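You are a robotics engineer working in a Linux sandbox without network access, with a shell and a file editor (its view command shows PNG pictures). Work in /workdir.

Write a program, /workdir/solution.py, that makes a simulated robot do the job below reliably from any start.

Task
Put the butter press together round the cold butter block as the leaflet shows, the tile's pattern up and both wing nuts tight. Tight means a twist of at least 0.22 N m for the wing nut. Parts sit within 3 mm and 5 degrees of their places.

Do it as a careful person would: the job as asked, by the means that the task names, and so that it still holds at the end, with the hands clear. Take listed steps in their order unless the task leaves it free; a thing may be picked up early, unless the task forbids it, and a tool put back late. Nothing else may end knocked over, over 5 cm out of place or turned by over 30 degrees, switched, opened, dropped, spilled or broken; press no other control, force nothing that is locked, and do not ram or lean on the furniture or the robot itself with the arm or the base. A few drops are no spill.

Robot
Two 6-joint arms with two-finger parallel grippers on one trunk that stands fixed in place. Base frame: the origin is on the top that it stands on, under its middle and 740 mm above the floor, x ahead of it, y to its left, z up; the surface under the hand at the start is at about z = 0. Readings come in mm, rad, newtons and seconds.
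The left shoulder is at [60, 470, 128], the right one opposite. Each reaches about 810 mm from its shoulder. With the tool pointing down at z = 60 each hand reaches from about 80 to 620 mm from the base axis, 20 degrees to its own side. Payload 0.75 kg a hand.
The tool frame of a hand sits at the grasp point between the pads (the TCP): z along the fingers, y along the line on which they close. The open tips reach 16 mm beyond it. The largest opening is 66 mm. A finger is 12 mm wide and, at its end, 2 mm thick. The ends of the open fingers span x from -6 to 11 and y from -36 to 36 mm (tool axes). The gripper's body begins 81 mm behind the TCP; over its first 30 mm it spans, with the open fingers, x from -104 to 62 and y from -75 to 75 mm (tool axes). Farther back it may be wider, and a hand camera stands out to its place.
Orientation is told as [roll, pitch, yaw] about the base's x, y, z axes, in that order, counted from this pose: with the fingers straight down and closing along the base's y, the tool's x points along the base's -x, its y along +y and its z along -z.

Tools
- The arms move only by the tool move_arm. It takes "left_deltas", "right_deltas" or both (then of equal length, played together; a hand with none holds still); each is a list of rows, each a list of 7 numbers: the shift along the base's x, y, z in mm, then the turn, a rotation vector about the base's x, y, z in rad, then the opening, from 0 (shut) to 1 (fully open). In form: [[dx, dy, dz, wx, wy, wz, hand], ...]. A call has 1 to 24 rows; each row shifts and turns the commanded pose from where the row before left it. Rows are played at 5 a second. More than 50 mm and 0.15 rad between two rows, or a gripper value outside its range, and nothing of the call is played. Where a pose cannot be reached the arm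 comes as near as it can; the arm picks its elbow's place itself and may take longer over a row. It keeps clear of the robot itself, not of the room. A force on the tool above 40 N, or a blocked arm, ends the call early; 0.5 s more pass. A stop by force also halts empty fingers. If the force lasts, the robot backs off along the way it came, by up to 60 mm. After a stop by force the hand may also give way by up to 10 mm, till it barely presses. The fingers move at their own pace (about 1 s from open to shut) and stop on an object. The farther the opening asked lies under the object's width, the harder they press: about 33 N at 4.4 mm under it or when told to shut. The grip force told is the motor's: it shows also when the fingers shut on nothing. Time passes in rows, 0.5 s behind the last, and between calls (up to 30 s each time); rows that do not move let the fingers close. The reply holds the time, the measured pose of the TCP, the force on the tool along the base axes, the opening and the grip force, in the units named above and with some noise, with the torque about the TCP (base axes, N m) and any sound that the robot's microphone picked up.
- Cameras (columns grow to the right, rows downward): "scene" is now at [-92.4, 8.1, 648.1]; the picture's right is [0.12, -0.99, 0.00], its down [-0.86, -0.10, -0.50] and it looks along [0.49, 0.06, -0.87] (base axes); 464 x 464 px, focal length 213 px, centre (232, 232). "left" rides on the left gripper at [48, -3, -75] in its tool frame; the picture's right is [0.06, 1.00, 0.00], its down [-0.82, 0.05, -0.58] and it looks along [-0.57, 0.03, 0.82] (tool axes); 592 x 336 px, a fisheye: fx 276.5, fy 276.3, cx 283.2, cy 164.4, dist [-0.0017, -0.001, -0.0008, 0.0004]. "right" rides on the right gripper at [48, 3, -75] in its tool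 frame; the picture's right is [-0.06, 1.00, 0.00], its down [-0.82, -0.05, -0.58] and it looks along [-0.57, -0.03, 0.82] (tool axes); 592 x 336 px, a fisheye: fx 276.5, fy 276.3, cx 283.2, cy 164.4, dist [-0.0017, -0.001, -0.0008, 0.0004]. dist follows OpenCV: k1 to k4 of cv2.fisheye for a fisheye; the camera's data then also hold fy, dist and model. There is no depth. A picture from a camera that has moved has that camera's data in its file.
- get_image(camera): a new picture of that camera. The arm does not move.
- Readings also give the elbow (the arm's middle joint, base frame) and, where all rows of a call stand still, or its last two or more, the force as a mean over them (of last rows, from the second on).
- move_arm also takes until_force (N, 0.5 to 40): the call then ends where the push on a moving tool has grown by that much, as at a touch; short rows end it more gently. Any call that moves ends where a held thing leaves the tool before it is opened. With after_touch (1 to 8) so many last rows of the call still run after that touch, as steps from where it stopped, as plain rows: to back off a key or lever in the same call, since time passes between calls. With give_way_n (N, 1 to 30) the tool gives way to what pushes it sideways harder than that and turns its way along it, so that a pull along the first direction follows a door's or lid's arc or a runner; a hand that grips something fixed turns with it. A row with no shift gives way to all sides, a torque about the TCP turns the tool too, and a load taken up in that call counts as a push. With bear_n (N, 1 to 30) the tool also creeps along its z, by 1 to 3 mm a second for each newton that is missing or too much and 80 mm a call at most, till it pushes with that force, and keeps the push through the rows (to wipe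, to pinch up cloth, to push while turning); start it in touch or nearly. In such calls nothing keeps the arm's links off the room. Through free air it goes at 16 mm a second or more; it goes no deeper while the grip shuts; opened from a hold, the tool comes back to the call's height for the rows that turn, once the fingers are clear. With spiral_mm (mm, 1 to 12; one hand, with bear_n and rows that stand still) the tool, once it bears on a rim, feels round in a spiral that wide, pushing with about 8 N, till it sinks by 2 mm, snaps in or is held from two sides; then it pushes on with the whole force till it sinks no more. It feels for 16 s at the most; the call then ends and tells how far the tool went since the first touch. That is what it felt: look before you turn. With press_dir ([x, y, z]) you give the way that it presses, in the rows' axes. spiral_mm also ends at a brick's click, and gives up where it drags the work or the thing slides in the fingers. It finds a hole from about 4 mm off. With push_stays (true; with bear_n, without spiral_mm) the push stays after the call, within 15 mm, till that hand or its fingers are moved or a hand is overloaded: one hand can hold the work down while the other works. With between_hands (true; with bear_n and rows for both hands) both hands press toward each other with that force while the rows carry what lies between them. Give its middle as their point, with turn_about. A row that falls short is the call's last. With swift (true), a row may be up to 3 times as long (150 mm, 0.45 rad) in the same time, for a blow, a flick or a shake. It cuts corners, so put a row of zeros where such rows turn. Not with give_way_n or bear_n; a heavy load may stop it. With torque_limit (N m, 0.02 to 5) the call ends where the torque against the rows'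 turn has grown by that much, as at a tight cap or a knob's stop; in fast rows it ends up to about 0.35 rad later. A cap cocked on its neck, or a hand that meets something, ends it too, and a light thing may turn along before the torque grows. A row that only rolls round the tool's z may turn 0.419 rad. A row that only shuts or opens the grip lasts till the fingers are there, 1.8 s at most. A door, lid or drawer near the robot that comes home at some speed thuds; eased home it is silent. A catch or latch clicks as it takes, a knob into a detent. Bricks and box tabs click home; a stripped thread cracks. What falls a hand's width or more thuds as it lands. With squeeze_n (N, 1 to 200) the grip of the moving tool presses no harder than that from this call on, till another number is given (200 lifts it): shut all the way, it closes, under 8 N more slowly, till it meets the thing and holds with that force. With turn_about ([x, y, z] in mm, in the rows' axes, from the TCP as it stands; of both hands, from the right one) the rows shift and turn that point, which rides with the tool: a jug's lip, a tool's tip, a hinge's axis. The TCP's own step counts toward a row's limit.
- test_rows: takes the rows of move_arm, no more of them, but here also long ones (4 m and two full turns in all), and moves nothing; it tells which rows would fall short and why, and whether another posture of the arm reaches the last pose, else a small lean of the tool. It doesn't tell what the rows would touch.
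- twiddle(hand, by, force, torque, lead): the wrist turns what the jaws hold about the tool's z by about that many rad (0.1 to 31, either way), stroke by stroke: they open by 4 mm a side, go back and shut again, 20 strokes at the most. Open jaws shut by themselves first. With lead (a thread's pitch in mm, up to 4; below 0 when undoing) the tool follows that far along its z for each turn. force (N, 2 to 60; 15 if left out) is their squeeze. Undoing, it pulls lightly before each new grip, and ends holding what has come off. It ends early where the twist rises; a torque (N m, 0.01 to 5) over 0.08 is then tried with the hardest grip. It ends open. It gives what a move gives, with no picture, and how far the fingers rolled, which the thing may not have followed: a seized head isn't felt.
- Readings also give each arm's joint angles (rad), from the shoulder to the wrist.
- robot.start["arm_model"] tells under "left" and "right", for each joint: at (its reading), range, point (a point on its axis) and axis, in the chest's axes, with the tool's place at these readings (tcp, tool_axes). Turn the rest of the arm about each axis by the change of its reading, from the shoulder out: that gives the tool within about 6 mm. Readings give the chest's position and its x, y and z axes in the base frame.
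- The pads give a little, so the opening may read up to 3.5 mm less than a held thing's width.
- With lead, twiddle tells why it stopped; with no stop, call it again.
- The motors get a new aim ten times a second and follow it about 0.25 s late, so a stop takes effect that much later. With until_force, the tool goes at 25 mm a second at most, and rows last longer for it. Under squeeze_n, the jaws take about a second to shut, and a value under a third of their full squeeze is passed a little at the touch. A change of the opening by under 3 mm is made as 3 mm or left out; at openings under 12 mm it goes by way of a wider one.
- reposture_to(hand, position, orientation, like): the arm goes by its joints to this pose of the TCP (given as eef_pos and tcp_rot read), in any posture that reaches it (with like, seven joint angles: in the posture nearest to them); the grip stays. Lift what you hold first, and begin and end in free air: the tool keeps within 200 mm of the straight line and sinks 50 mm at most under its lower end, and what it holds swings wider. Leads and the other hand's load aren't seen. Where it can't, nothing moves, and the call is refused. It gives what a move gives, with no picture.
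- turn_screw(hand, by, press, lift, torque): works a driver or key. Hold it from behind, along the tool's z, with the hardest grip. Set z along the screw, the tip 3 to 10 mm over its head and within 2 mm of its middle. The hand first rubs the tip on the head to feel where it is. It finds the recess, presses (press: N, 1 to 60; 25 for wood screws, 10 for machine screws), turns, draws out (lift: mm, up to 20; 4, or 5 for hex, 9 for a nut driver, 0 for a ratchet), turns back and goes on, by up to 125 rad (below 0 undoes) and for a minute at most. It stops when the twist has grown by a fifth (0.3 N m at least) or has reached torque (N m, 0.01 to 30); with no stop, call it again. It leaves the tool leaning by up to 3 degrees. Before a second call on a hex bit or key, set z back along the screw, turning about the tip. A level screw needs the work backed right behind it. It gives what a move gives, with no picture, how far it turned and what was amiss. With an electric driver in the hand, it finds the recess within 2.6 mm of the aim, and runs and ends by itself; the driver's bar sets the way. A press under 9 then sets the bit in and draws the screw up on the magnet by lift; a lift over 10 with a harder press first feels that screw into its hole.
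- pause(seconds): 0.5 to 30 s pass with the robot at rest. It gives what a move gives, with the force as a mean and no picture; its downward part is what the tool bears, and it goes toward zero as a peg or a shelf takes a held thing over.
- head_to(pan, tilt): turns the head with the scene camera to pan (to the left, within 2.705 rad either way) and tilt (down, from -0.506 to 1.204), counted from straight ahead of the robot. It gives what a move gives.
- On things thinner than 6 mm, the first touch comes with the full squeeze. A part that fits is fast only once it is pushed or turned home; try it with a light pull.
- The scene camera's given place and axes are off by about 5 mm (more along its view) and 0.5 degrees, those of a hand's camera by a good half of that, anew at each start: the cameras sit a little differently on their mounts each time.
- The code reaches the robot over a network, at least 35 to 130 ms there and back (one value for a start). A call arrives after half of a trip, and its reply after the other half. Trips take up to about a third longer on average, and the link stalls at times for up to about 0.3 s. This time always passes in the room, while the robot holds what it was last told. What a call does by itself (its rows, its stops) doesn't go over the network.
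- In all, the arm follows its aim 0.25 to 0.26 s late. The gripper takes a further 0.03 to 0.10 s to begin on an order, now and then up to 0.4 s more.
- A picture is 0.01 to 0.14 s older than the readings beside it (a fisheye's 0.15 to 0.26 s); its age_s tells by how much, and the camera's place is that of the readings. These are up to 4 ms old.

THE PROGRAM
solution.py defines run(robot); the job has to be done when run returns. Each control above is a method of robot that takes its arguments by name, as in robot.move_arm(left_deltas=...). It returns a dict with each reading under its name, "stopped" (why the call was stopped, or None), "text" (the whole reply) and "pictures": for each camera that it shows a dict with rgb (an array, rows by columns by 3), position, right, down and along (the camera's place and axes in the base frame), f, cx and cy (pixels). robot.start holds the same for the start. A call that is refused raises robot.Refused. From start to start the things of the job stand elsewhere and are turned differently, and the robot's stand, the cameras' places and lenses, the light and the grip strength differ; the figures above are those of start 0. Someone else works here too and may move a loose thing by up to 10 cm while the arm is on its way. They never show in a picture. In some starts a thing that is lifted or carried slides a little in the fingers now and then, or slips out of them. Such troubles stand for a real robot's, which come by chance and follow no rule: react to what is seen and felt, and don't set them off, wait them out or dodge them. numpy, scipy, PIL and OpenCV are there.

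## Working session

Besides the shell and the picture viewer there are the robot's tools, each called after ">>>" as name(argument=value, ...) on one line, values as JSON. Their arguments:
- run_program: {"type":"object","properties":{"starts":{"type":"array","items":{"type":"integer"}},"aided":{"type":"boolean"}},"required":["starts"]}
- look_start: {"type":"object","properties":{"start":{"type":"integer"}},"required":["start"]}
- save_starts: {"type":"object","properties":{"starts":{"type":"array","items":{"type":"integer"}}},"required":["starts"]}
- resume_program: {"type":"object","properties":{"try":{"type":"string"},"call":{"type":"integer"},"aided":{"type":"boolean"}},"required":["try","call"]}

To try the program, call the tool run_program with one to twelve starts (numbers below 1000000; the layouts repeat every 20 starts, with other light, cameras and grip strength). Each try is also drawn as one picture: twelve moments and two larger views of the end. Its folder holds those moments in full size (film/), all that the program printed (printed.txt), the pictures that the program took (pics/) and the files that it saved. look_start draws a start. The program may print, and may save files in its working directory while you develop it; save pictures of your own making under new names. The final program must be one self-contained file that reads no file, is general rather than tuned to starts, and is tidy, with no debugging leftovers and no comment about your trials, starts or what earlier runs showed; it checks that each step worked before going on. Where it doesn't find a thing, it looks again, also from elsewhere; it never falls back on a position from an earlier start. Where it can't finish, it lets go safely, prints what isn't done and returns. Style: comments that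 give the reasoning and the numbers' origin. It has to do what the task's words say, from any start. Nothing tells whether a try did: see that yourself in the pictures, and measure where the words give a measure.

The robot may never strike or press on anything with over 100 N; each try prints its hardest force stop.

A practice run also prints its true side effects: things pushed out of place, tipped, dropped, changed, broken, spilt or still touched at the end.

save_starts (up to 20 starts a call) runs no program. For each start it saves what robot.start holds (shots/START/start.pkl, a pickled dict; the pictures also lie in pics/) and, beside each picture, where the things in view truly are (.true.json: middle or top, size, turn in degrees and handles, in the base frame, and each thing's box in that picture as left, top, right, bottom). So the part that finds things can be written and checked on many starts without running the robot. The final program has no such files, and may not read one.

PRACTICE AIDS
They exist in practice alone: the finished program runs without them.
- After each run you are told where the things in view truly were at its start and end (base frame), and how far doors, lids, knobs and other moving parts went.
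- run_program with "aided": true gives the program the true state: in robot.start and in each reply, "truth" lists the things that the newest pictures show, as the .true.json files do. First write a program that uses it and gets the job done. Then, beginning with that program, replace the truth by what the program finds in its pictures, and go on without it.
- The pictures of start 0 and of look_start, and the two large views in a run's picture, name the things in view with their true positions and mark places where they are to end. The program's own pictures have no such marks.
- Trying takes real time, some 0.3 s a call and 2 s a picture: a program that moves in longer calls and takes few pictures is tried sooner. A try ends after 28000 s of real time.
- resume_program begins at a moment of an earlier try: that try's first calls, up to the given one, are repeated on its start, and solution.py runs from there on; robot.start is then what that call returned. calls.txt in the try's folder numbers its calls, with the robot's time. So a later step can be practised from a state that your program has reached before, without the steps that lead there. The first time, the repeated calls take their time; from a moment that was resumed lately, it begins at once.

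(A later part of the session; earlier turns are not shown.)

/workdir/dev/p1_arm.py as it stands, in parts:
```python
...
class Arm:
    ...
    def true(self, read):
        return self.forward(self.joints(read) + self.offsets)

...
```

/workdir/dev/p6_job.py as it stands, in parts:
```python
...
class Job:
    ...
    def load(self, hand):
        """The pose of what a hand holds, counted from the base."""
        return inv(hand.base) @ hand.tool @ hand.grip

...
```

```bash
cd /workdir; cat dev/p4_hand.py; cat dev/p6_job.py
```

```text
from p3_parts import *  # DEV

# ---------------------------------------------------------------------------
# A hand: its camera, its calibration and its moves
# ---------------------------------------------------------------------------

# How far the joints' true angles may lie from their readings (one sigma).
OFFSET_DOUBT = np.array([0.015, 0.012, 0.012, 0.06, 0.03, 0.05])
VERBOSE = False  # DEV
ANY_POSE = np.array([0.1, 0.1, 0.1, 9, 9, 9])
TURN_ROUND = np.array([0, 0.022, 0.008, 0, 0.008, 0])
CLEAR_HEIGHT = ROD_TOP + 30


class Hand(Arm):
    def __init__(self, robot, side):
        super().__init__(robot, side)
        data = robot.start["pictures"][side]
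        left, _, right = np.linalg.svd(np.transpose([data["right"], data["down"], data["along"]]))
        self.mount = inv(self.read()) @ pose(left @ right, data["position"])
        self.held = None
        self.grip = np.eye(4)

    def snap(self):
        picture = Picture(self.robot.get_image(camera=self.side)["pictures"][self.side], self.tool @ self.mount)
        picture.hand, picture.read, picture.width = self, self.read(), self.width
        return picture

    def look(self):
        picture = self.snap()
        mask_fingers(picture, self.tool, picture.width)
        return picture

    def hold(self, grip):
        """Notes how the load sits. The pads centre it and square it up, so
        only its shifts along them and its turn between them are taken."""
        _, pitch, _, x, _, z = six(self.held.grip @ grip)
        self.grip = inv(self.held.grip) @ nudge([0, pitch, 0, x, 0, z])

    def update(self, pictures):
        """Tells pictures anew where they were taken from."""
        for picture in pictures:
            picture.camera = self.true(picture.read) @ self.mount

    def find_mount(self, pictures):
        """Finds where the camera sits from the open fingers in its pictures.
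        In the mean of several, only the fingers stay sharp."""
        mean = Picture(dict(pictures[0].data, rgb=np.mean([p.rgb for p in pictures], 0)), self.mount)
        found = search([mean], finger_edges(pictures[0].width), np.eye(4), [0.005] * 3 + [3] * 3)
        if found.score > 0.6:
            self.mount = inv(found.place) @ self.mount
        self.update(pictures)
        for picture in pictures:
            mask_fingers(picture, self.true(picture.read), picture.width)

    def calibrate(self, groups):
        """Finds the joint offsets under which things that lie flat are seen
        flat, at their height, and in the same place from every side. A group
        is one thing's height and its sightings: (picture, pose, information)."""
        noise = np.diag(np.square([0.002] * 3 + [0.4] * 3))
        groups = [(height, self.camera(seen[0][0]) @ seen[0][1],
                   [(self.joints(picture.read), self.mount @ place,
                     np.linalg.cholesky(np.linalg.inv(np.linalg.inv(told + 1e-3 * np.eye(6)) + noise)).T)
                    for picture, place, told in seen]) for height, seen in groups if seen]

        def misses(x):
            result = [x[:6] / OFFSET_DOUBT]
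            for (height, first, seen), (dx, dy, dz, spin) in zip(groups, x[6:].reshape(-1, 4)):
                flat = shift(first[0, 3] + dx, first[1, 3] + dy, height + dz) @ turn(z=heading(first) + spin)
                result += [[dz]] + [weight @ six(inv(self.forward(q + x[:6]) @ place) @ flat) for q, place, weight in seen]
            return np.concatenate(result)

        start = np.r_[self.offsets, np.zeros(4 * len(groups))]
        scale = np.r_[OFFSET_DOUBT, [10, 10, 1, 0.03] * len(groups)]
        self.offsets = least_squares(misses, start, x_scale=scale, loss="soft_l1", f_scale=2, max_nfev=30).x[:6]

    def within_reach(self, aim):
        """A commanded pose, leaned outward about the TCP as far as the arm needs."""
        out = aim[:2, 3] - self.shoulder[:2]
        axis = np.array([out[1], -out[0], 0]) / np.linalg.norm(out)
        for lean in np.arange(0, 1.0, 0.02):
            leaned = pose((turn(*lean * axis) @ aim)[:3, :3], aim[:3, 3])
            if self.stretch(leaned) < 592 and self.joints(leaned)[4] < JOINT_HIGH[4]:
                return leaned
        return aim

    def line(self, start, goal):
        count = int(distance(start, goal) / 30) + 1
        return [self.within_reach(between(start, goal, (i + 1) / count)) for i in range(count)]

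    def raised(self, aim):
        """A commanded pose, lifted till fingers and load clear everything on the table."""
        points = [(0, 0, 17)] if self.held is None else apply(self.grip, self.held.shape.points)
        lowest = apply(self.true(aim), points)[:, 2].min()
        return shift(z=max(CLEAR_HEIGHT - lowest, 0)) @ aim

    def travel(self, goal, opening=None):
        """Goes up, across and down to a pose."""
        start, goal = self.aim, self.command(goal)
        up, down = self.line(start, self.raised(start)), self.line(goal, self.raised(goal))
        path = up + self.swing(up[-1], down[-1]) + down[-2::-1] + [self.within_reach(goal)]
        return self.play(path, opening, still=2)

    def settle(self, goal, opening=None, rise=10.0, within=0.3, tries=4):
        """Comes to a pose precisely. Friction holds each joint short of its
        command, so every try backs off and lets all joints arrive from the
        side that they keep on the way down; what is missing is added. Arrivals
        scatter by about 0.5 mm, so a small miss is only half believed."""
        goal = self.command(goal)
        q = self.joints(goal)
        way = np.where(self.joints(shift(z=-10) @ goal) - q < -0.001, -1, 1)
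        back = shift(z=rise) @ self.forward(q - way * TAKE_UP)
        foot = shift(z=17) if self.held is None else self.grip @ shift(z=self.held.foot)
        for _ in range(tries):
            stopped = self.play([back, back] + [between(back, goal, share) for share in (0.55, 0.85, 1)], opening, still=2)
            miss = six(inv(goal @ foot) @ self.read() @ foot)
            size = np.linalg.norm(miss * [30, 30, 60, 1, 1, 0.3])
            self.aim = between(goal, self.read(), 1 if stopped or size > 2 else 0.5)
            if VERBOSE: print("   settle", (miss * [1e3, 1e3, 1e3, 1, 1, 1]).round(2))  # DEV
            if stopped or size < within:
                break
        return stopped

    def slide(self, step, opening=None, pace=10.0, still=2, **options):
        """Shifts the command by a step in the robot's axes."""
        return self.play(self.line(self.aim, shift(*step) @ self.aim), opening, still, pace, **options)

    def rise(self, height, pace=8.0):
        """Lifts the tool straight up after a way down. The joints that turn
        round first cross their friction together, else the tool veers by 5 mm."""
        goal, q = self.tool[2, 3] + height, self.joints(self.aim)
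        way = np.sign(np.round(self.joints(shift(z=10) @ self.aim) - q, 3))
        start = self.forward(q + way * TURN_ROUND)
        stopped = self.play([start] + self.line(start, shift(z=height) @ start), pace=pace, still=0)
        if not stopped and self.tool[2, 3] < goal - 3:
            stopped = self.slide((0, 0, goal - self.tool[2, 3]), pace=pace, still=0)
        return stopped
from p4_hand import *  # DEV
from types import SimpleNamespace  # DEV
import harness  # DEV
np.set_printoptions(precision=2, suppress=True, linewidth=170)  # DEV
def mm(p): return (six(p) * [1e3, 1e3, 1e3, 1, 1, 1]).round(1)  # DEV
def log(*a): print(*a)  # DEV


PRESS, SWEEP, PACE, BENCH, REPEAT = 2.0, 6.0, 1.5, 5, 0
STROKES = [(-4, -5), (10, 6), (-8, -5), (14, 7), (0, 0)]
def DEBUG(*a): pass  # DEV


def flat(p):
    return shift(*p[:2, 3]) @ turn(z=heading(p))


def tips(x=0, y=0, z=0, yaw=0, lean=0):
    """The tool's pose with the middle of its fingertips at a point."""
    return shift(x, y, z) @ pointing_down(yaw, lean) @ shift(x=-4, z=-17)


class Kind:
    def __init__(self, name, shape, side, grip, width, opening, seats, entry, foot=0, turns=2, squeeze=200, clear=None, aside=(0, 0), own_eye=False, lean=(0.02, 0.03), loose=2.5):
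        self.lean, self.loose = np.array(lean), loose
        self.name, self.shape, self.side, self.grip, self.width, self.opening = name, shape, side, grip, width, opening
        self.clear, self.aside, self.own_eye = clear or entry + 5, aside, own_eye
        self.seats, self.entry, self.foot, self.turns, self.squeeze = seats, entry, foot, turns, squeeze


ACROSS = turn(z=np.pi / 2)
KINDS = {
    "tile": Kind("pattern tile", TILE, "right", tips(z=10.5, lean=0.19), 50, 66, [shift(z=FLOOR)], 8, own_eye=True),
    "butter": Kind("cold butter block", BUTTER, "right", tips(z=14, lean=0.1), 48, 66, [shift(z=42)], 0, squeeze=8),
    "long": Kind("long side board", LONG_BOARD, "left", tips(z=54), 12, 30, [shift(0, i * SLOT_Y, FLOOR) for i in BOTH], 8, clear=60, aside=(-1, 1.5), lean=(0.015, 0.06)),
    "end": Kind("short end board", END_BOARD, "left", tips(z=45), 12, 30, [shift(i * NOTCH_X, 0, BASE_TOP) @ ACROSS for i in BOTH], 56, lean=(0.06, 0.015), loose=22),
    "peg": Kind("red peg", PEG, "left", tips(x=2.5, z=38), 14, 30, [shift(i * HOLE_X, j * HOLE_Y, 12) for j in BOTH for i in BOTH], 18, turns=2, clear=79, aside=(-1, 1.5), lean=(0.05, 0.06), loose=11),
    "bar": Kind("plunger bar", BAR, "right", tips(z=18.5), 32, 54, [shift(z=76)], 45, foot=15.7, lean=(0.01, 0.06), loose=7),
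    "collar": Kind("spacer collar", COLLAR, "right", tips(z=3), 26, 46, [shift(i * ROD_X, 0, 106) for i in BOTH], 30.5, turns=8, lean=(0.001, 0.08), loose=22, own_eye=True),
    "nut": Kind("wing nut", NUT, "right", tips(x=-2, z=3), 18, 40, [shift(i * ROD_X, 0, 118) for i in BOTH], 18.5),
}


class Job:
    def __init__(self, robot):
        self.robot = robot
        self.hands = {side: Hand(robot, side) for side in ("right", "left")}
        self.loose, self.placed = [], []

    def park(self, hand):
        hand.travel(shift(260, 450 * np.sign(hand.shoulder[1]), 260) @ pointing_down())

    def strain(self, hand, tool):
        """How awkward a pose is for an arm."""
        q = hand.joints(tool)
        return 100 * (not hand.reaches(tool)) + max(hand.stretch(tool) - 560, 0) / 10 + 0.3 * q[5] ** 2 + q[3] ** 2

    def other(self, hand):
        return self.hands["left" if hand.side == "right" else "right"]

    def load(self, hand):
        """The pose of what a hand holds, counted from the base."""
        return inv(hand.base) @ hand.tool @ hand.grip

    def sight(self, picture, shape, place, doubt, tries=4, but=None):
        """Fits a shape in a picture, near a pose in the room."""
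        base = picture.hand.base
        picture.others = [(part.kind.shape, base @ part.seat) for part in self.placed if part is not but]
        picture.others += [(hand.held.shape, base @ self.load(hand)) for hand in self.hands.values()
                           if hand.held and hand is not but]
        if shape is not BASE:
            picture.others.append((BASE, base))
        found = search([picture], shape, place, doubt, tries)
        if found.score < 0.6:
            wider = search([picture], shape, place, np.multiply(doubt, [1, 1, 3, 4, 4, 1]), 8).place
            found = best_of([found, search([picture], shape, wider, doubt)])
        return found.place, found.score

    def watch(self, hand):
        """Brings a hand to where it sees the press from the side, obliquely."""
        toward = -np.sign(hand.shoulder[1]) * 0.95
        hand.travel(flat(hand.base) @ turn(z=toward) @ tips(x=-185, z=60, lean=0.7), FULL_OPENING)
        hand.slide((0, 0, 0))
        self.see_base(hand, [0.01, 0.01, 0.01, 4, 4, 3])

    def see_base(self, hand, doubt=(0.006, 0.006, 0.008, 2, 2, 1.5)):
        picture = hand.look()
        base, score = self.sight(picture, BASE, hand.base, doubt)
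        if score < 0.6 or distance(base, hand.base) > 3: log(" base", hand.side[0], round(score, 2), mm(inv(hand.base) @ base))
        assert score > 0.45
        hand.base = base
        DEBUG(self, picture, BASE, base)  # DEV
        return picture

    def pick(self, hand, part):
        kind = part.kind
        part.place = min((part.place @ turn(z=2 * np.pi * i / kind.turns) for i in range(kind.turns)),
                         key=lambda place: self.strain(hand, place @ kind.grip))
        length = kind.shape.points[:, 0].max()
        view = min((shift(z=60) @ part.place @ turn(z=a) @ shift(x=min(45 - length, 0)) @ kind.grip for a in (-0.6, 0.6)),
                   key=lambda tool: self.strain(hand, tool))
        hand.travel(view, FULL_OPENING)
        old = part.place
        picture = hand.look()
        part.place, score = self.sight(picture, kind.shape, part.place, [0.05, 0.05, 0.03, 3, 3, 2], 8)
        log(" far", round(score, 2), mm(inv(old) @ part.place), round(slope(part.place), 3))
        if slope(part.place) < 0.04:
            part.place = shift(z=part.place[2, 3]) @ flat(part.place)
        DEBUG(self, picture, kind.shape, part.place)  # DEV
        hand.settle(shift(z=22) @ part.place @ kind.grip, min(kind.opening + 10, FULL_OPENING), within=1.5, tries=3)
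        old = part.place
        part.place, score = self.sight(hand.look(), kind.shape, part.place, [0.002, 0.002, 0.01, 1, 1, 0.3])
        log(" near", round(score, 2), mm(inv(old) @ part.place), round(slope(part.place), 3))
        hand.play(hand.line(hand.aim, hand.command(part.place @ kind.grip)), kind.opening, pace=8, still=2)
        hand.play([], 0, still=8, squeeze_n=kind.squeeze)
        log(" shut", hand.width, hand.reply[hand.side + "_grip_force"], mm(inv(part.place @ kind.grip) @ hand.tool))
        assert abs(hand.width + 1 - kind.width) < 3
        hand.held = kind
        hand.hold(inv(hand.tool) @ part.place)
        hand.rise(35)

    def measure(self, hand):
        """Sees where the base is, and how the load sits in the fingers."""
        assert hand.width > 0.6 * hand.held.width, "lost"
        picture = self.see_base(hand, [0.002, 0.002, 0.006, 1.5, 1.5, 0.5])
        if not hand.held.own_eye:
            picture = self.see_base(self.other(hand))
        base = picture.hand.base
        found, score = self.sight(picture, hand.held.shape, base @ self.load(hand), [0.006, 0.06, 0.006, 3, 0.3, 2], but=hand)
        DEBUG(self, picture, hand.held.shape, found)  # DEV
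        grip = inv(hand.tool) @ hand.base @ inv(base) @ found
        log(" held", round(score, 2), mm(hand.held.grip @ grip))
        hand.hold(grip)

    def over(self, hand, seat):
        """The load's pose, counted from its seat."""
        return inv(seat) @ self.load(hand)

    def feel_in(self, hand, seat, lean):
        """Presses the load lightly on the rim and wiggles it till it sinks."""
        kind = hand.held
        height = lambda: self.over(hand, seat)[2, 3]
        options = dict(bear_n=PRESS, press_dir=[0, 0, -1])
        hand.play([], still=4, **options)
        log(" press", mm(self.over(hand, seat)), hand.force)
        foot = flat(hand.base) @ shift(*(seat @ self.over(hand, seat) @ shift(z=kind.foot))[:3, 3])
        middle = inv(foot) @ hand.aim
        length = kind.shape.points[:, 0].max()
        def wiggle(row, size=1):
            x, y, spin = size * np.sin(2 * np.pi * row / np.array([48, -12, 8]))
            upright = lean * np.clip(row / 12 - 1, 0, 1)
            return foot @ shift(*np.sign(lean) * (9 * x, 5.5 * y)) @ turn(upright[1], -upright[0], min(2 / length, 0.04) * spin) @ middle
        row = 0
        trace = []
        while height() > kind.loose and row < 120:
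            before = height()
            hand.play([wiggle(row + i + 1) for i in range(6)], **options)
            row += 6
            trace.append(round(height(), 1))
            while kind.loose < height() < before - 5:
                before, row = height(), max(row, 24)
                hand.play([wiggle(row, 0)], still=4, **options)
                trace.append(f"d{height():.1f}")
        log("  ", *trace)
        hand.play([shift(z=max(hand.force[2], 0) / 2) @ wiggle(24, 0)], pace=3, still=1)
        hand.aim = hand.read()
        return height() < kind.loose

    def put(self, hand, part, seat):
        kind = part.kind
        outward = np.where(seat[:2, 3] < 0, -1, 1)
        lean = outward * kind.lean
        if kind.shape is PEG:
            seat = seat @ turn(z=outward[1] * np.pi / 2)
        else:
            seat = min((seat @ turn(z=2 * np.pi * i / kind.turns) for i in range(kind.turns)),
                       key=lambda place: self.strain(hand, hand.base @ place @ inv(hand.grip)))
        tilted = shift(*seat[:3, 3]) @ shift(*outward * kind.aside) @ turn(-lean[1], lean[0]) @ pose(seat[:3, :3])
        at = lambda rise: hand.base @ shift(z=rise) @ tilted @ inv(hand.grip)
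        assert not hand.travel(at(kind.clear + 15))
        for attempt in range(BENCH):
            hand.settle(at(kind.clear + 3), within=2, tries=2)
            self.measure(hand)
            hand.settle(at(kind.clear), within=0.8, tries=4)
            if kind.clear > kind.entry + 10:
                for rise in (kind.entry + 22, kind.entry + 4):
                    hand.aim = between(hand.aim, hand.read(), 0.7)
                    hand.play([hand.command(at(rise))], pace=8, still=2)
            log(" hover", mm(self.over(hand, seat)))
            done = self.feel_in(hand, seat, lean)
            if REPEAT: self.measure(hand)  # DEV
            log(" ->", done, mm(self.over(hand, seat)))
            if done and attempt >= REPEAT:
                break
            hand.rise(kind.clear + 3 - self.over(hand, seat)[2, 3])
        else:
            raise RuntimeError("no way in")
        self.release(hand, part, seat)

    def release(self, hand, part, seat):
        kind = part.kind
        hand.play([], min(kind.width + 4, FULL_OPENING), still=5)
        hand.held = None
        hand.rise(18, pace=5)
        hand.slide((0, 0, 45), FULL_OPENING, still=4)
        part.seat = seat
        self.placed.append(part)
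        for eye in (hand, self.other(hand)):
            picture = self.see_base(eye)
            found, score = self.sight(picture, kind.shape, eye.base @ seat, [0.02, 0.02, 0.02, 1.5, 1.5, 3], but=part)
            DEBUG(self, picture, kind.shape, found)  # DEV
            log(" placed", round(score, 2), mm(inv(eye.base @ seat) @ found))

    def fit_part(self, key, index=0):
        kind = KINDS[key]
        hand = self.hands[kind.side]
        part = next(part for part in self.loose if part.kind.name == kind.name)
        part.kind = kind
        log("==", key, index, "call", self.robot.n)
        self.pick(hand, part)
        self.loose.remove(part)
        self.put(hand, part, kind.seats[index])

    def drag_base(self, hand, goal):
        grip = tips(z=23, lean=0.19)
        flip = min((turn(z=a) for a in (0, np.pi)), key=lambda f: sum(self.strain(hand, b @ f @ grip) for b in (hand.base, goal)))
        grip = flip @ grip
        hand.travel(shift(z=45) @ hand.base @ grip, 62)
        self.see_base(hand)
        hand.settle(shift(z=14) @ hand.base @ grip, within=1, tries=3)
        hand.play([hand.command(shift(z=-1.5) @ hand.base @ grip)], pace=5, still=2)
        log(" at grip", mm(inv(hand.base @ grip) @ hand.tool), hand.force)
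        hand.play([], 0, still=6, squeeze_n=200)
        log(" shut", hand.width, hand.force)
        hand.aim = hand.read()
        start, grip = hand.base, inv(hand.base) @ hand.tool
        count = int(max(distance(start, goal) / 12, abs(heading(inv(start) @ goal)) / 0.09)) + 1
        lead = np.zeros(4)
        for step in range(count + 3):
            wanted = between(start, goal, min(1, (step + 1) / count))
            lead[2] += np.clip(0.4 * (hand.force[2] + 5), -3, 4)
            hand.play([hand.command(shift(*lead[:3]) @ wanted @ turn(z=lead[3]) @ grip)], pace=8, still=1)
            now = hand.tool @ inv(grip)
            lead += 0.6 * np.r_[wanted[:2, 3] - now[:2, 3], 0, heading(inv(now) @ wanted)]
            log(" drag", mm(inv(wanted) @ now), lead, hand.force, hand.width)
            if hand.width < 50:
                break
        hand.base = flat(now)
        hand.play([hand.command(shift(z=3) @ hand.base @ grip)], pace=10, still=2)
        hand.play([], 62, still=4)
        hand.slide((0, 0, 60), FULL_OPENING, pace=8)
        hand.base, score = self.sight(hand.look(), BASE, hand.base, [0.01, 0.01, 0.04, 5, 5, 1.5])
        log(" base now", round(score, 2), mm(hand.base), mm(inv(flat(now)) @ hand.base))
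        assert score > 0.6
```

```bash
cd /workdir; cat dev/aid.py; cat dev/harness.py; cat dev/ex.py; cat dev/dv.py; cat solution.py; cat dev/lg.py dev/mv.py
```

```text
from p6_job import *
from ex import calib,tpose,wide
HEIGHT={'pattern tile':20,'cold butter block':34,'long side board':64,'short end board':56,'red peg':62,'plunger bar':30,'spacer collar':12,'wing nut':25}
def from_truth(job,truth):
    job.loose=[]
    for t in truth:
        for k in KINDS.values():
            if k.name==t['name']:
                P=tpose(t,HEIGHT[k.name])
                if t.get('tilt',0)>60: P=shift(*t['centre'])@turn(z=np.radians(t['yaw']))@turn(x=np.pi/2)@shift(z=-12.5)
                job.loose.append(SimpleNamespace(kind=k,place=P,seat=None))
def begin(robot):
    job=Job(robot);from_truth(job,robot.start['truth']);print(len(job.loose),'parts')
    job.hands,Bs=calib(robot)
    for s,h in job.hands.items(): h.base=Bs[s]@turn(z=np.pi*(Bs['right'][0,0]<0))
    R,L=job.hands['right'],job.hands['left'];h,o=(R,L) if R.base[1,3]<0 else (L,R)
    job.drag_base(h,shift(230,0)@turn(z=-.17));job.park(h)
    g=np.sign(o.shoulder[1]);o.travel(shift(200,g*120,230)@pointing_down(-g*1.));o.base,sc=job.sight(o.look(),BASE,h.base,[.01,.01,.03,8,8,2]);print(' other',sc,mm(inv(h.base)@o.base))
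    if o is L: job.park(L)
    return job
import p6_job
def DEBUG(job,picture,shape,place):
    from dv import show
    picture.drawn=getattr(picture,'drawn',[])+[picture.outline(shape,place)[1]]
    im=cv2.resize(picture.rgb.astype(np.uint8),None,fx=2,fy=2,interpolation=cv2.INTER_CUBIC)
    for k,u in enumerate(picture.drawn):
        for a in u: cv2.circle(im,tuple(((a+.5)*2-.5).round().astype(int)),1,[(0,0,255),(255,0,255),(0,255,255)][k%3],-1)
    cv2.imwrite(f'm_{job.robot.n:04d}.jpg',im[::-1,::-1,::-1])
p6_job.DEBUG=DEBUG
def resume(run,name,robot):
    job=harness.restore(run,name,robot)
    for p in job.loose+job.placed: p.kind=next(k for k in KINDS.values() if k.name==p.kind.name)
    for h in job.hands.values():
        if h.held: h.held=next(k for k in KINDS.values() if k.name==h.held.name)
    return job
"""records every call, so that a try can be replayed and examined offline"""
import pickle, sys, io, contextlib, traceback, time, cv2, numpy as np
def pack(o):
    if not isinstance(o,dict) or not o.get('pictures'): return o
    o=dict(o);o['pictures']={c:dict(p,rgb=cv2.imencode('.png',p['rgb'],[cv2.IMWRITE_PNG_COMPRESSION,1])[1]) for c,p in o['pictures'].items()};return o
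def unpack(o):
    if not isinstance(o,dict) or not o.get('pictures'): return o
    o=dict(o);o['pictures']={c:dict(p,rgb=cv2.imdecode(p['rgb'],1)) for c,p in o['pictures'].items()};return o
class Rec:
    def __init__(s,robot):
        s._r=robot;s.spent={};s.start=robot.start;s.Refused=robot.Refused;s._f=open('log.pkl','wb');s.n=0;s.last=robot.start;s._w(('start',{},pack(robot.start)))
    def _w(s,x): pickle.dump(x,s._f);s._f.flush()
    def __getattr__(s,name):
        def call(**kw):
            s.n+=1
            t=time.time()
            try: o=getattr(s._r,name)(**kw);s.spent[name]=s.spent.get(name,0)+time.time()-t
            except s.Refused as e: s._w((name,kw,('refused',str(e))));raise
            s._w((name,kw,pack(o)));s.last=o;return o
        return call
def load(run):
    out=[]
    with open(run if run.endswith('.pkl') else f'/workdir/runs/{run}/log.pkl','rb') as f:
        while True:
            try: out.append(pickle.load(f))
            except (EOFError,pickle.UnpicklingError): return out
class End(BaseException): pass
class Replay:
    class Refused(Exception): pass
    def __init__(s,run,upto=10**9): s.log=load(run);s.start=unpack(s.log[0][2]);s.n=0;s.upto=upto;s.last=s.start
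    def __getattr__(s,name):
        def call(**kw):
            s.n+=1
            if s.n>=len(s.log) or s.n>s.upto or s.log[s.n][0]!=name: raise End(f'{s.n} {name}')
            o=s.log[s.n][2]
            if isinstance(o,tuple): raise s.Refused(o[1])
            s.last=o;return unpack(o)
        return call
def go(robot,fn):
    r=Rec(robot);t=time.time()
    with open('out.txt','w',buffering=1) as f, contextlib.redirect_stdout(f):
        try: fn(r)
        except Exception: traceback.print_exc(file=f)
    lines=open('out.txt').read().splitlines()
    print(f'{time.time()-t:.0f}s real',{k[:4]:round(v) for k,v in r.spent.items()},'|',(lines[-1] if lines else '')[:200])

class _P(pickle.Pickler):
    def persistent_id(s,o): return 'robot' if isinstance(o,(Rec,Replay)) else None
def save(name,robot,obj):
    with open(f'cp_{name}.pkl','wb') as f: _P(f).dump(obj)
    print('CHECKPOINT',name,'call',robot.n)
def restore(run,name,robot):
    class U(pickle.Unpickler):
        def persistent_load(s,i): return robot
    return U(open(f'/workdir/runs/{run}/cp_{name}.pkl','rb')).load()
from p4_hand import *
import harness
np.set_printoptions(precision=2,suppress=True,linewidth=170)
def truth(robot,name): return [t for t in robot.last.get('truth',[]) if t['name']==name]
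def tpose(t,h): return shift(*t['centre'])@turn(z=np.radians(t['yaw']))@shift(z=-h/2)
def mm(p): return (six(p)*[1e3,1e3,1e3,1,1,1]).round(2)
def wide(p,sh,G):
    F,sc,told=p.search(sh,G,[.01,.01,.05,20,20,4],tries=6);F,sc,told=p.search(sh,F,[.04,.04,.02,4,4,8],tries=6);return p.fit(sh,F,ANY_POSE)
def calib(robot):
    H={s:Hand(robot,s) for s in ('left','right')};tb=truth(robot,'butter press base')[0];B=tpose(tb,136);Bs={}
    for s,g in (('right',-1),('left',1)):
        h=H[s];pics=[]
        for x,y,z,yaw,lean in ((270,140,240,1.,0),(330,120,230,.3,0),(250,160,240,.7,.3),(300,100,200,1.8,.1)):
            h.travel(shift(x,g*y,z)@pointing_down(-g*yaw,lean));pics.append(h.snap())
        h.find_mount(pics);seen=[]
        for p in pics:
            F,sc,told=wide(p,BASE,inv(h.camera(p))@B)
            if sc>.6: seen.append((p,F,told))
        h.calibrate([(0,seen)]);Bs[s]=h.camera(seen[0][0])@seen[0][1];print(s,len(seen),h.offsets*1e3,mm(inv(B)@Bs[s]))
        h.travel(shift(260,g*450,260)@pointing_down())
    return H,Bs
def nearest_turn(h,part,grip):
    """the part's pose, turned end for end if that suits the wrist"""
    c=[part@turn(z=a) for a in (0,np.pi)]
    return min(c,key=lambda p:abs(h.joints(p@grip)[5]-np.clip(h.joints(p@grip)[5],-1,1))+.01*abs(h.joints(p@grip)[5]))
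def pick(h,sh,part,grip,opening=66,**kw):
    h.travel(shift(z=70)@part@grip,opening)
    p=h.look();F,sc,_=p.search(sh,inv(h.camera(p))@part,[.06,.06,.03,3,3,2],tries=8);part=h.camera(p)@F;print('seen',round(sc,2),part[:3,3],slope(part))
    h.settle(shift(z=25)@part@grip,within=1.2,tries=3)
    p=h.look();F,sc,_=p.search(sh,inv(h.camera(p))@part,[.03,.03,.02,1.5,1.5,1.5]);part=h.camera(p)@F;print('seen',round(sc,2),part[:3,3],slope(part))
    h.play(h.line(h.aim,h.command(part@grip)),pace=10,still=2);print('at grip',mm(inv(part@grip)@h.tool))
    h.play([],0,still=6,**kw);print('shut',h.width,h.reply[h.side+'_grip_force'],mm(inv(part@grip)@h.tool))
    h.held=sh;h.grip=inv(h.tool)@part
    h.play(h.line(h.aim,shift(z=40)@h.aim),pace=15,still=2)
    p=h.look();F,sc,_=p.search(sh,inv(h.mount)@h.grip,[.02,.04,.02,1.5,1.5,1.5]);print('held',round(sc,2),mm(inv(h.grip)@h.mount@F),mm(grip@h.mount@F));h.grip=h.mount@F
def measure(h,B):
    p=h.look();F,sc,_=p.search(h.held,inv(h.mount)@h.grip,[.02,.04,.02,1.5,1,1.5]);d=mm(inv(h.grip)@h.mount@F);h.grip=h.mount@F
    p.free=p.cover(apply(F,h.held.points));F2,sc2,_=p.search(BASE,inv(h.camera(p))@B,[.01,.01,.01,2,2,2])
    t=truth(h.robot,'pattern tile')[0];print('  measure',round(sc,2),d,round(sc2,2),mm(inv(B)@h.camera(p)@F2),'rel',mm(inv(F2)@F)[3:],np.subtract(t['centre'],(322,1,10)),t['tilt']);return h.camera(p)@F2
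import sys; sys.path.insert(0,'/workdir/dev')
from p2_vision import *
import harness, pickle, time, glob, os
np.set_printoptions(precision=2,suppress=True,linewidth=170)
def campose(d):
    u,_,v=np.linalg.svd(np.array([d['right'],d['down'],d['along']]).T);return pose(u@v,d['position'])
def readpose(o,h): return pose(Rotation.from_euler('xyz',o[h+'_tcp_rot']).as_matrix(),o[h+'_eef_pos'])@pointing_down()
def shots(run):
    """(hand, picture data, last readings, truth, call number)"""
    L=harness.load(run);last=L[0][2];out=[]
    for i,(n,kw,o) in enumerate(L):
        if n=='get_image': out.append((kw['camera'],harness.unpack(o)['pictures'][kw['camera']],last,o.get('truth'),i))
        elif isinstance(o,dict) and 'left_eef_pos' in o: last=o
    return harness.unpack(L[0][2]),out
def show(pic,items,s=3,crop=None,gamma=1,centre=None):
    im=cv2.resize((255*(pic.rgb/255)**gamma).astype(np.uint8),None,fx=s,fy=s,interpolation=cv2.INTER_CUBIC);us=[]
    for k,(sh,M) in enumerate(items):
        u=pic.outline(sh,M)[1];us.append(u)
        for a in u: cv2.circle(im,tuple(((a+.5)*s-.5).round().astype(int)),1,[(0,0,255),(255,0,255),(0,255,255),(255,0,0)][k%4],-1)
    if crop:
        u=us[0] if centre is None else np.array([centre])
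        if len(u)==0: u=np.array([[296,168]])
        c=((u.min(0)+u.max(0))/2*s).astype(int);w,h=crop
        im=cv2.copyMakeBorder(im,h,h,w,w,0)[c[1]+h//2:c[1]+h//2+h,c[0]+w//2:c[0]+w//2+w]
    return np.ascontiguousarray(im[::-1,::-1])
def tile(ims,c,labels=None,name='a'):
    ims=[np.ascontiguousarray(i) for i in ims]
    if labels:
        for i,l in zip(ims,labels): cv2.putText(i,str(l),(3,14),0,.5,(0,0,0),3);cv2.putText(i,str(l),(3,14),0,.5,(255,255,0),1)
    while len(ims)%c: ims=ims+[ims[0]*0]
    cv2.imwrite(f'/workdir/v/{name}.png',np.vstack([np.hstack(ims[i:i+c]) for i in range(0,len(ims),c)])[...,::-1])
SURV=sorted(os.path.basename(p) for p in glob.glob('/workdir/runs/008_*'))
import sys; sys.path.insert(0,'/workdir/dev')
from aid import *
def main(robot):
    job=resume('025_start17','bar',robot);R,L=job.hands['right'],job.hands['left']
    for name,c in (('n0',(464,-249,17)),('n1',(519,-385,9)),('c0',(481,-198,14)),('c1',(520,-307,10))):
        out=np.arctan2(c[1]+470,c[0]-60)
        for a in (-.8,0,.8):
            R.travel(shift(*c)@turn(z=out+a)@tips(x=0,z=55),66);p=R.look()
    for t in robot.last.get('truth',[]): print(t)
    harness.save('seen',robot,job)
    print('done')
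def run(robot): harness.go(robot,main)
"""python3 dev/lg.py run first last [side]: the calls of a run"""
import sys; sys.path.insert(0,'/workdir/dev')
from harness import *
np.set_printoptions(precision=1,suppress=True,linewidth=200)
L=load(sys.argv[1])
for i in range(int(sys.argv[2]),min(int(sys.argv[3])+1,len(L))):
    n,kw,o=L[i]
    if isinstance(o,tuple): print(i,n,o);continue
    s='left' if 'left_deltas' in kw or kw.get('hand')=='left' or kw.get('camera')=='left' else 'right'
    if len(sys.argv)>4 and sys.argv[4] in('left','right'): s=sys.argv[4]
    rows=kw.get(s+'_deltas',[])
    print(i,n[:4],s[0],len(rows),{k:v for k,v in kw.items() if 'deltas' not in k and k!='camera'},'t',o.get('t'),o.get(s+'_eef_pos'),'w',o.get(s+'_gripper_width'),'g',o.get(s+'_grip_force'),'F',o.get(s+'_wrist_force'),o['stopped'] or '',o.get('sound',''))
    if 'text' in sys.argv: print('   ',o['text'][:600])
"""python3 dev/mv.py run glob cols scale [x0 y0 x1 y1]: tiles saved debug pictures"""
from dv import *
fs=sorted(f for g in sys.argv[2].split(',') for f in glob.glob(f'/workdir/runs/{sys.argv[1]}/{g}.jpg'));s=float(sys.argv[4]);c=[int(a) for a in sys.argv[5:]]
ims=[cv2.imread(f)[...,::-1] for f in fs];ims=[cv2.resize(i,(1184,672),interpolation=cv2.INTER_CUBIC) for i in ims]
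if c: ims=[i[c[1]:c[3],c[0]:c[2]] for i in ims]
tile([cv2.resize(i,None,fx=s,fy=s,interpolation=cv2.INTER_AREA if s<1 else cv2.INTER_CUBIC) for i in ims],int(sys.argv[3]),[os.path.basename(f)[:-4] for f in fs])
```

```bash
cd /workdir; ls runs/026_start17 runs/026_start17/pics runs/026_start17/film | head -80; cat runs/026_start17/out.txt; cat dev/t29.py; cat dev/t30.py
```

```text
runs/026_start17:
calls.txt
cp_seen.pkl
film
film.png
log.pkl
out.txt
pics
printed.txt
solution.py

runs/026_start17/film:
00_504s.png
01_531s.png
02_593s.png
03_628s.png
04_662s.png
05_698s.png
06_775s.png
07_816s.png
08_862s.png
09_908s.png
10_1011s.png
11_1056s.png

runs/026_start17/pics:
633_left.json
633_left.png
635_right.json
635_right.png
638_right.json
638_right.png
640_right.json
640_right.png
642_right.json
642_right.png
644_right.json
644_right.png
646_right.json
646_right.png
648_right.json
648_right.png
650_right.json
650_right.png
652_right.json
652_right.png
654_right.json
654_right.png
656_right.json
656_right.png
658_right.json
658_right.png
{'name': 'butter press base', 'centre': [239.0, -8.0, 68.0], 'size': [250.0, 136.0, 136.0], 'yaw': 170.0, 'tilt': 0, 'foot_top_z': [0.0, 137.0]}
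{'name': 'cold butter block', 'centre': [238.0, -5.0, 59.0], 'size': [92.0, 48.0, 34.0], 'yaw': -10.0, 'tilt': 0, 'foot_top_z': [42.0, 76.0]}
{'name': 'long side board', 'centre': [246.0, 26.0, 54.0], 'size': [156.0, 12.0, 64.0], 'yaw': -10.0, 'tilt': 0, 'foot_top_z': [22.0, 86.0]}
{'name': 'short end board', 'centre': [185.0, 1.0, 58.0], 'size': [108.0, 12.0, 56.0], 'yaw': -100.0, 'tilt': 0, 'foot_top_z': [30.0, 86.0]}
{'name': 'spacer collar', 'centre': [481.0, -198.0, 14.0], 'size': [26.0, 25.0, 12.0], 'yaw': 157.0, 'tilt': 0, 'foot_top_z': [8.0, 20.0]}
{'name': 'long side board', 'centre': [234.0, -41.0, 54.0], 'size': [156.0, 12.0, 64.0], 'yaw': -10.0, 'tilt': 0, 'foot_top_z': [22.0, 86.0]}
{'name': 'short end board', 'centre': [295.0, -18.0, 58.0], 'size': [108.0, 12.0, 56.0], 'yaw': -100.0, 'tilt': 0, 'foot_top_z': [30.0, 86.0]}
{'name': 'spacer collar', 'centre': [520.0, -307.0, 10.0], 'size': [26.0, 25.0, 12.0], 'yaw': -142.0, 'tilt': 22, 'foot_top_z': [-2.0, 23.0]}
{'name': 'red peg', 'centre': [204.0, -50.0, 43.0], 'size': [14.0, 14.0, 62.0], 'yaw': -89.0, 'tilt': 0, 'foot_top_z': [12.0, 74.0]}
{'name': 'red peg', 'centre': [265.0, 122.0, 7.0], 'size': [14.0, 14.0, 62.0], 'yaw': 161.0, 'tilt': 90, 'foot_top_z': [0.0, 15.0]}
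{'name': 'red peg', 'centre': [219.0, 54.0, 61.0], 'size': [14.0, 14.0, 62.0], 'yaw': -89.0, 'tilt': 0, 'foot_top_z': [30.0, 92.0]}
{'name': 'red peg', 'centre': [268.0, 41.0, 61.0], 'size': [14.0, 14.0, 62.0], 'yaw': -89.0, 'tilt': 14, 'foot_top_z': [29.0, 93.0]}
{'name': 'plunger bar', 'centre': [240.0, -9.0, 91.0], 'size': [236.0, 53.0, 30.0], 'yaw': -10.0, 'tilt': 0, 'foot_top_z': [76.0, 106.0]}
{'name': 'wing nut', 'centre': [466.0, -251.0, 17.0], 'size': [44.0, 18.0, 25.0], 'yaw': 140.0, 'tilt': 90, 'foot_top_z': [8.0, 26.0]}
{'name': 'wing nut', 'centre': [519.0, -385.0, 9.0], 'size': [44.0, 18.0, 25.0], 'yaw': -39.0, 'tilt': 90, 'foot_top_z': [-7.0, 24.0]}
{'name': 'green parts board', 'centre': [370.0, -322.0, 4.0], 'size': [260.0, 280.0, 8.0], 'yaw': -90.0, 'tilt': 0, 'foot_top_z': [0.0, 8.0]}
CHECKPOINT seen call 24
done
from dv import *
from aid import *
rp=harness.Replay('026_start17');job=resume('025_start17','bar',rp);R,L=job.hands['right'],job.hands['left']
st,S=shots('026_start17')
def pic(s):
    h,d,last,_,_=s;H=job.hands[h];H.reply=last
    p=Picture(d,H.tool@H.mount);mask_fingers(p,H.tool,H.width);return p
P=[pic(s) for s in S]
ring=lambda n,span=2*np.pi:[turn(z=a) for a in np.arange(n)*span/n]
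NT=ring(6,np.pi)+[r@turn(x=t)@turn(z=ro) for r in ring(16) for t,ro in ((1.57,0),(1.57,.35),(1.57,-.35),(2.05,0))]
CT=[np.eye(4)]+[r@turn(x=.5) for r in ring(8)]
if __name__=='__main__':
  ims=[];res=[]
  for k,(sh,T,c) in enumerate(((NUT,NT,(464,-249,17)),(NUT,NT,(519,-385,9)),(COLLAR,CT,(481,-198,14)),(COLLAR,CT,(520,-307,10)))):
    t=time.time();pp=P[3*k:3*k+3]
    f=orient([pp[0],pp[2]],sh,np.add(c,(2,-2,1)),T,[.12,.12,.12*(sh is NUT)+1e-3,4,4,4]);t=time.time()-t
    g=fit(pp,sh,f.place,[.1,.1,.1,2,2,2]);res.append(g.place)
    print(round(t,1),round(f.score,2),round(g.score,2),apply(g.place,sh.middle),'tilt',np.degrees(slope(g.place)).round(),'roll',np.degrees(np.arcsin(g.place[2,0])).round(),[round(fit([p],sh,g.place,[.1,.1,.1,2,2,2]).score,2) for p in pp])
    ims+=[show(p,[(sh,g.place)],4,(300,260)) for p in pp]
  pickle.dump(res,open('/workdir/v/small.pkl','wb'))
  tile(ims[0::3]+ims[1::3]+ims[2::3],4)
from dv import *
for r in SURV+['026_start17']:
    T={}
    for n,kw,o in harness.load(r):
        if isinstance(o,dict):
            for t in o.get('truth') or []: T[(t['name'],round(t['centre'][1]/200))]=t
    print(r[-2:],' | '.join(f"{n.split()[-1][0]}{[int(a) for a in t['centre']]} {[int(a) for a in t['size']]} {int(t['yaw'])}".replace(', ',',') for (n,c),t in sorted(T.items()) if 'leaflet' in n or 'green' in n))
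ims=[cv2.imread(f'/workdir/shots/{s}/pics/000_scene.png')[90:350,30:440,::-1] for s in (0,1,3,5,7,9,12,14,18)]
tile([cv2.resize(i,None,fx=1.2,fy=1.2,interpolation=cv2.INTER_CUBIC) for i in ims],3)
```

View /workdir/start0/pics/000_scene.png

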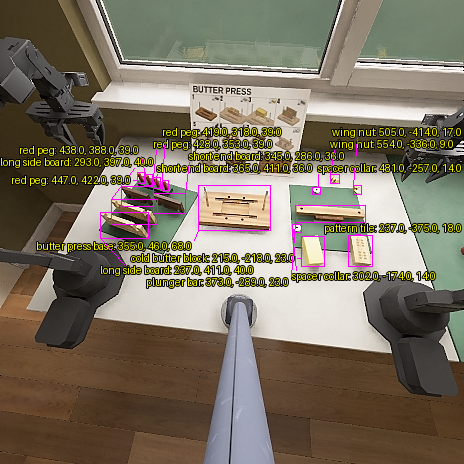

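```bash
cd /workdir/dev; time python3 t29.py; cd ..; python3 - <<'E'
import json,glob,collections
for s in range(20):
    T={}
    for f in glob.glob(f'/workdir/shots/{s}/pics/*scene.true.json'):
        d=json.load(open(f)); 
        d=d if isinstance(d,list) else d.get('things',d)
        print(s,' '.join(f"{t['name'].split()[-1][0]}{[int(a) for a in t['centre']]}y{int(t['yaw'])}t{t.get('tilt')}".replace(', ',',') for t in sorted(d,key=lambda t:t['name']) if t['name'] in('wing nut','spacer collar')))
E
```

```text
1.3 0.7 0.7 [ 466.97 -240.89   16.1 ] tilt 89.0 roll -2.0 [0.76, 0.72, 0.68]
1.3 0.68 0.68 [ 521.77 -374.68    8.12] tilt 90.0 roll -16.0 [0.71, 0.69, 0.71]
0.4 0.75 0.74 [ 481.35 -187.57   12.69] tilt 8.0 roll -7.0 [0.89, 0.81, 0.85]
0.4 0.82 0.82 [ 521.87 -296.04    9.17] tilt 21.0 roll 21.0 [0.86, 0.86, 0.84]
0 c[302,-174,14]y2t0 c[481,-257,14]y-133t0 n[554,-336,9]y-126t90 n[505,-414,17]y-12t90
1 c[466,-355,11]y-94t30 c[424,-348,14]y-94t0 n[418,-109,9]y47t90 n[391,-399,17]y-141t90
2 c[515,-233,12]y176t32 c[312,-278,14]y-62t0 n[445,-257,17]y-9t90 n[445,-102,17]y-19t90
3 c[422,-275,14]y1t0 c[425,-234,14]y180t0 n[514,-278,10]y-76t86 n[512,-187,17]y116t90
4 c[455,-85,11]y-21t29 c[449,-359,11]y-93t28 n[523,-237,9]y3t90 n[474,-307,17]y127t90
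5 c[474,-283,14]y135t0 c[488,-86,11]y-111t32 n[290,-138,17]y69t90 n[504,-357,9]y150t90
6 c[470,-188,14]y10t0 c[496,-343,10]y-25t23 n[395,-331,17]y92t90 n[408,-226,17]y-72t90
7 c[391,-303,14]y156t0 c[497,-209,14]y2t0 n[460,-294,17]y49t90 n[406,-261,17]y-1t90
8 c[340,-105,14]y-95t0 n[448,-166,17]y44t90 n[427,-351,17]y81t90
9 c[459,-205,14]y126t0 c[498,-458,11]y-31t31 n[445,-442,17]y-65t90 n[526,-405,8]y116t117
10 c[463,-246,11]y-7t27 c[407,-216,14]y-142t0 n[427,-341,21]y-169t0 n[420,-432,17]y-159t90
11 c[449,-220,14]y94t0 c[462,-355,14]y36t0 n[494,-433,17]y29t90 n[516,-262,9]y-96t90
12 c[437,-185,11]y102t29 c[457,-257,14]y-166t0 n[478,-341,17]y-17t90 n[503,-468,8]y21t117
13 c[444,-456,14]y37t0 c[498,-438,11]y64t29 n[498,-347,9]y-84t90 n[428,-377,17]y33t90
14 c[475,-288,11]y149t29 c[303,-123,14]y-84t0 n[439,-211,17]y-119t90 n[384,-136,17]y-98t90
15 c[451,-190,13]y97t40 c[491,-460,11]y160t32 n[453,-359,21]y178t0 n[485,-305,17]y-8t90
16 c[461,-200,14]y78t0 c[499,-265,14]y79t0 n[542,-330,9]y-150t90 n[496,-467,8]y-31t121
17 c[481,-198,14]y157t0 n[466,-251,17]y140t90 n[519,-385,9]y-39t90
18 c[504,-193,14]y-162t0 c[450,-171,14]y10t0 n[301,-84,9]y-58t90 n[553,-253,9]y-21t90
19 c[430,-140,14]y-12t0 c[476,-120,14]y-114t0 n[296,-337,17]y4t90 n[495,-303,16]y-80t117
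real	0m4.582s
user	0m4.846s
sys	0m0.322s
```

View /workdir/v/a.png

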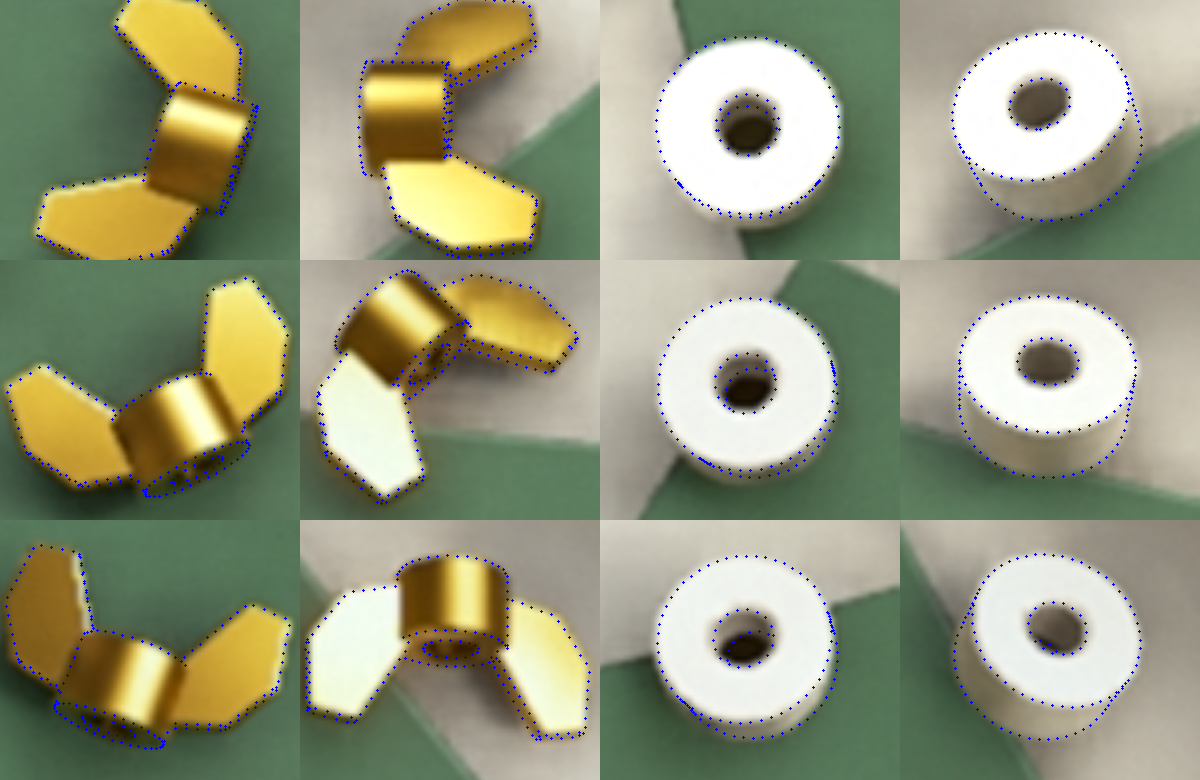

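```bash
cd /workdir; python3 - <<'E'
import cv2,glob,numpy as np
fs=sorted(glob.glob('runs/026_start17/film/*.png'));ims=[cv2.imread(f) for f in fs];print(ims[0].shape)
cv2.imwrite('v/a.png',np.vstack([np.hstack([ims[4],ims[9]]),np.hstack([ims[10],ims[11]])]))
E
```

```text
(400, 640, 3)
```

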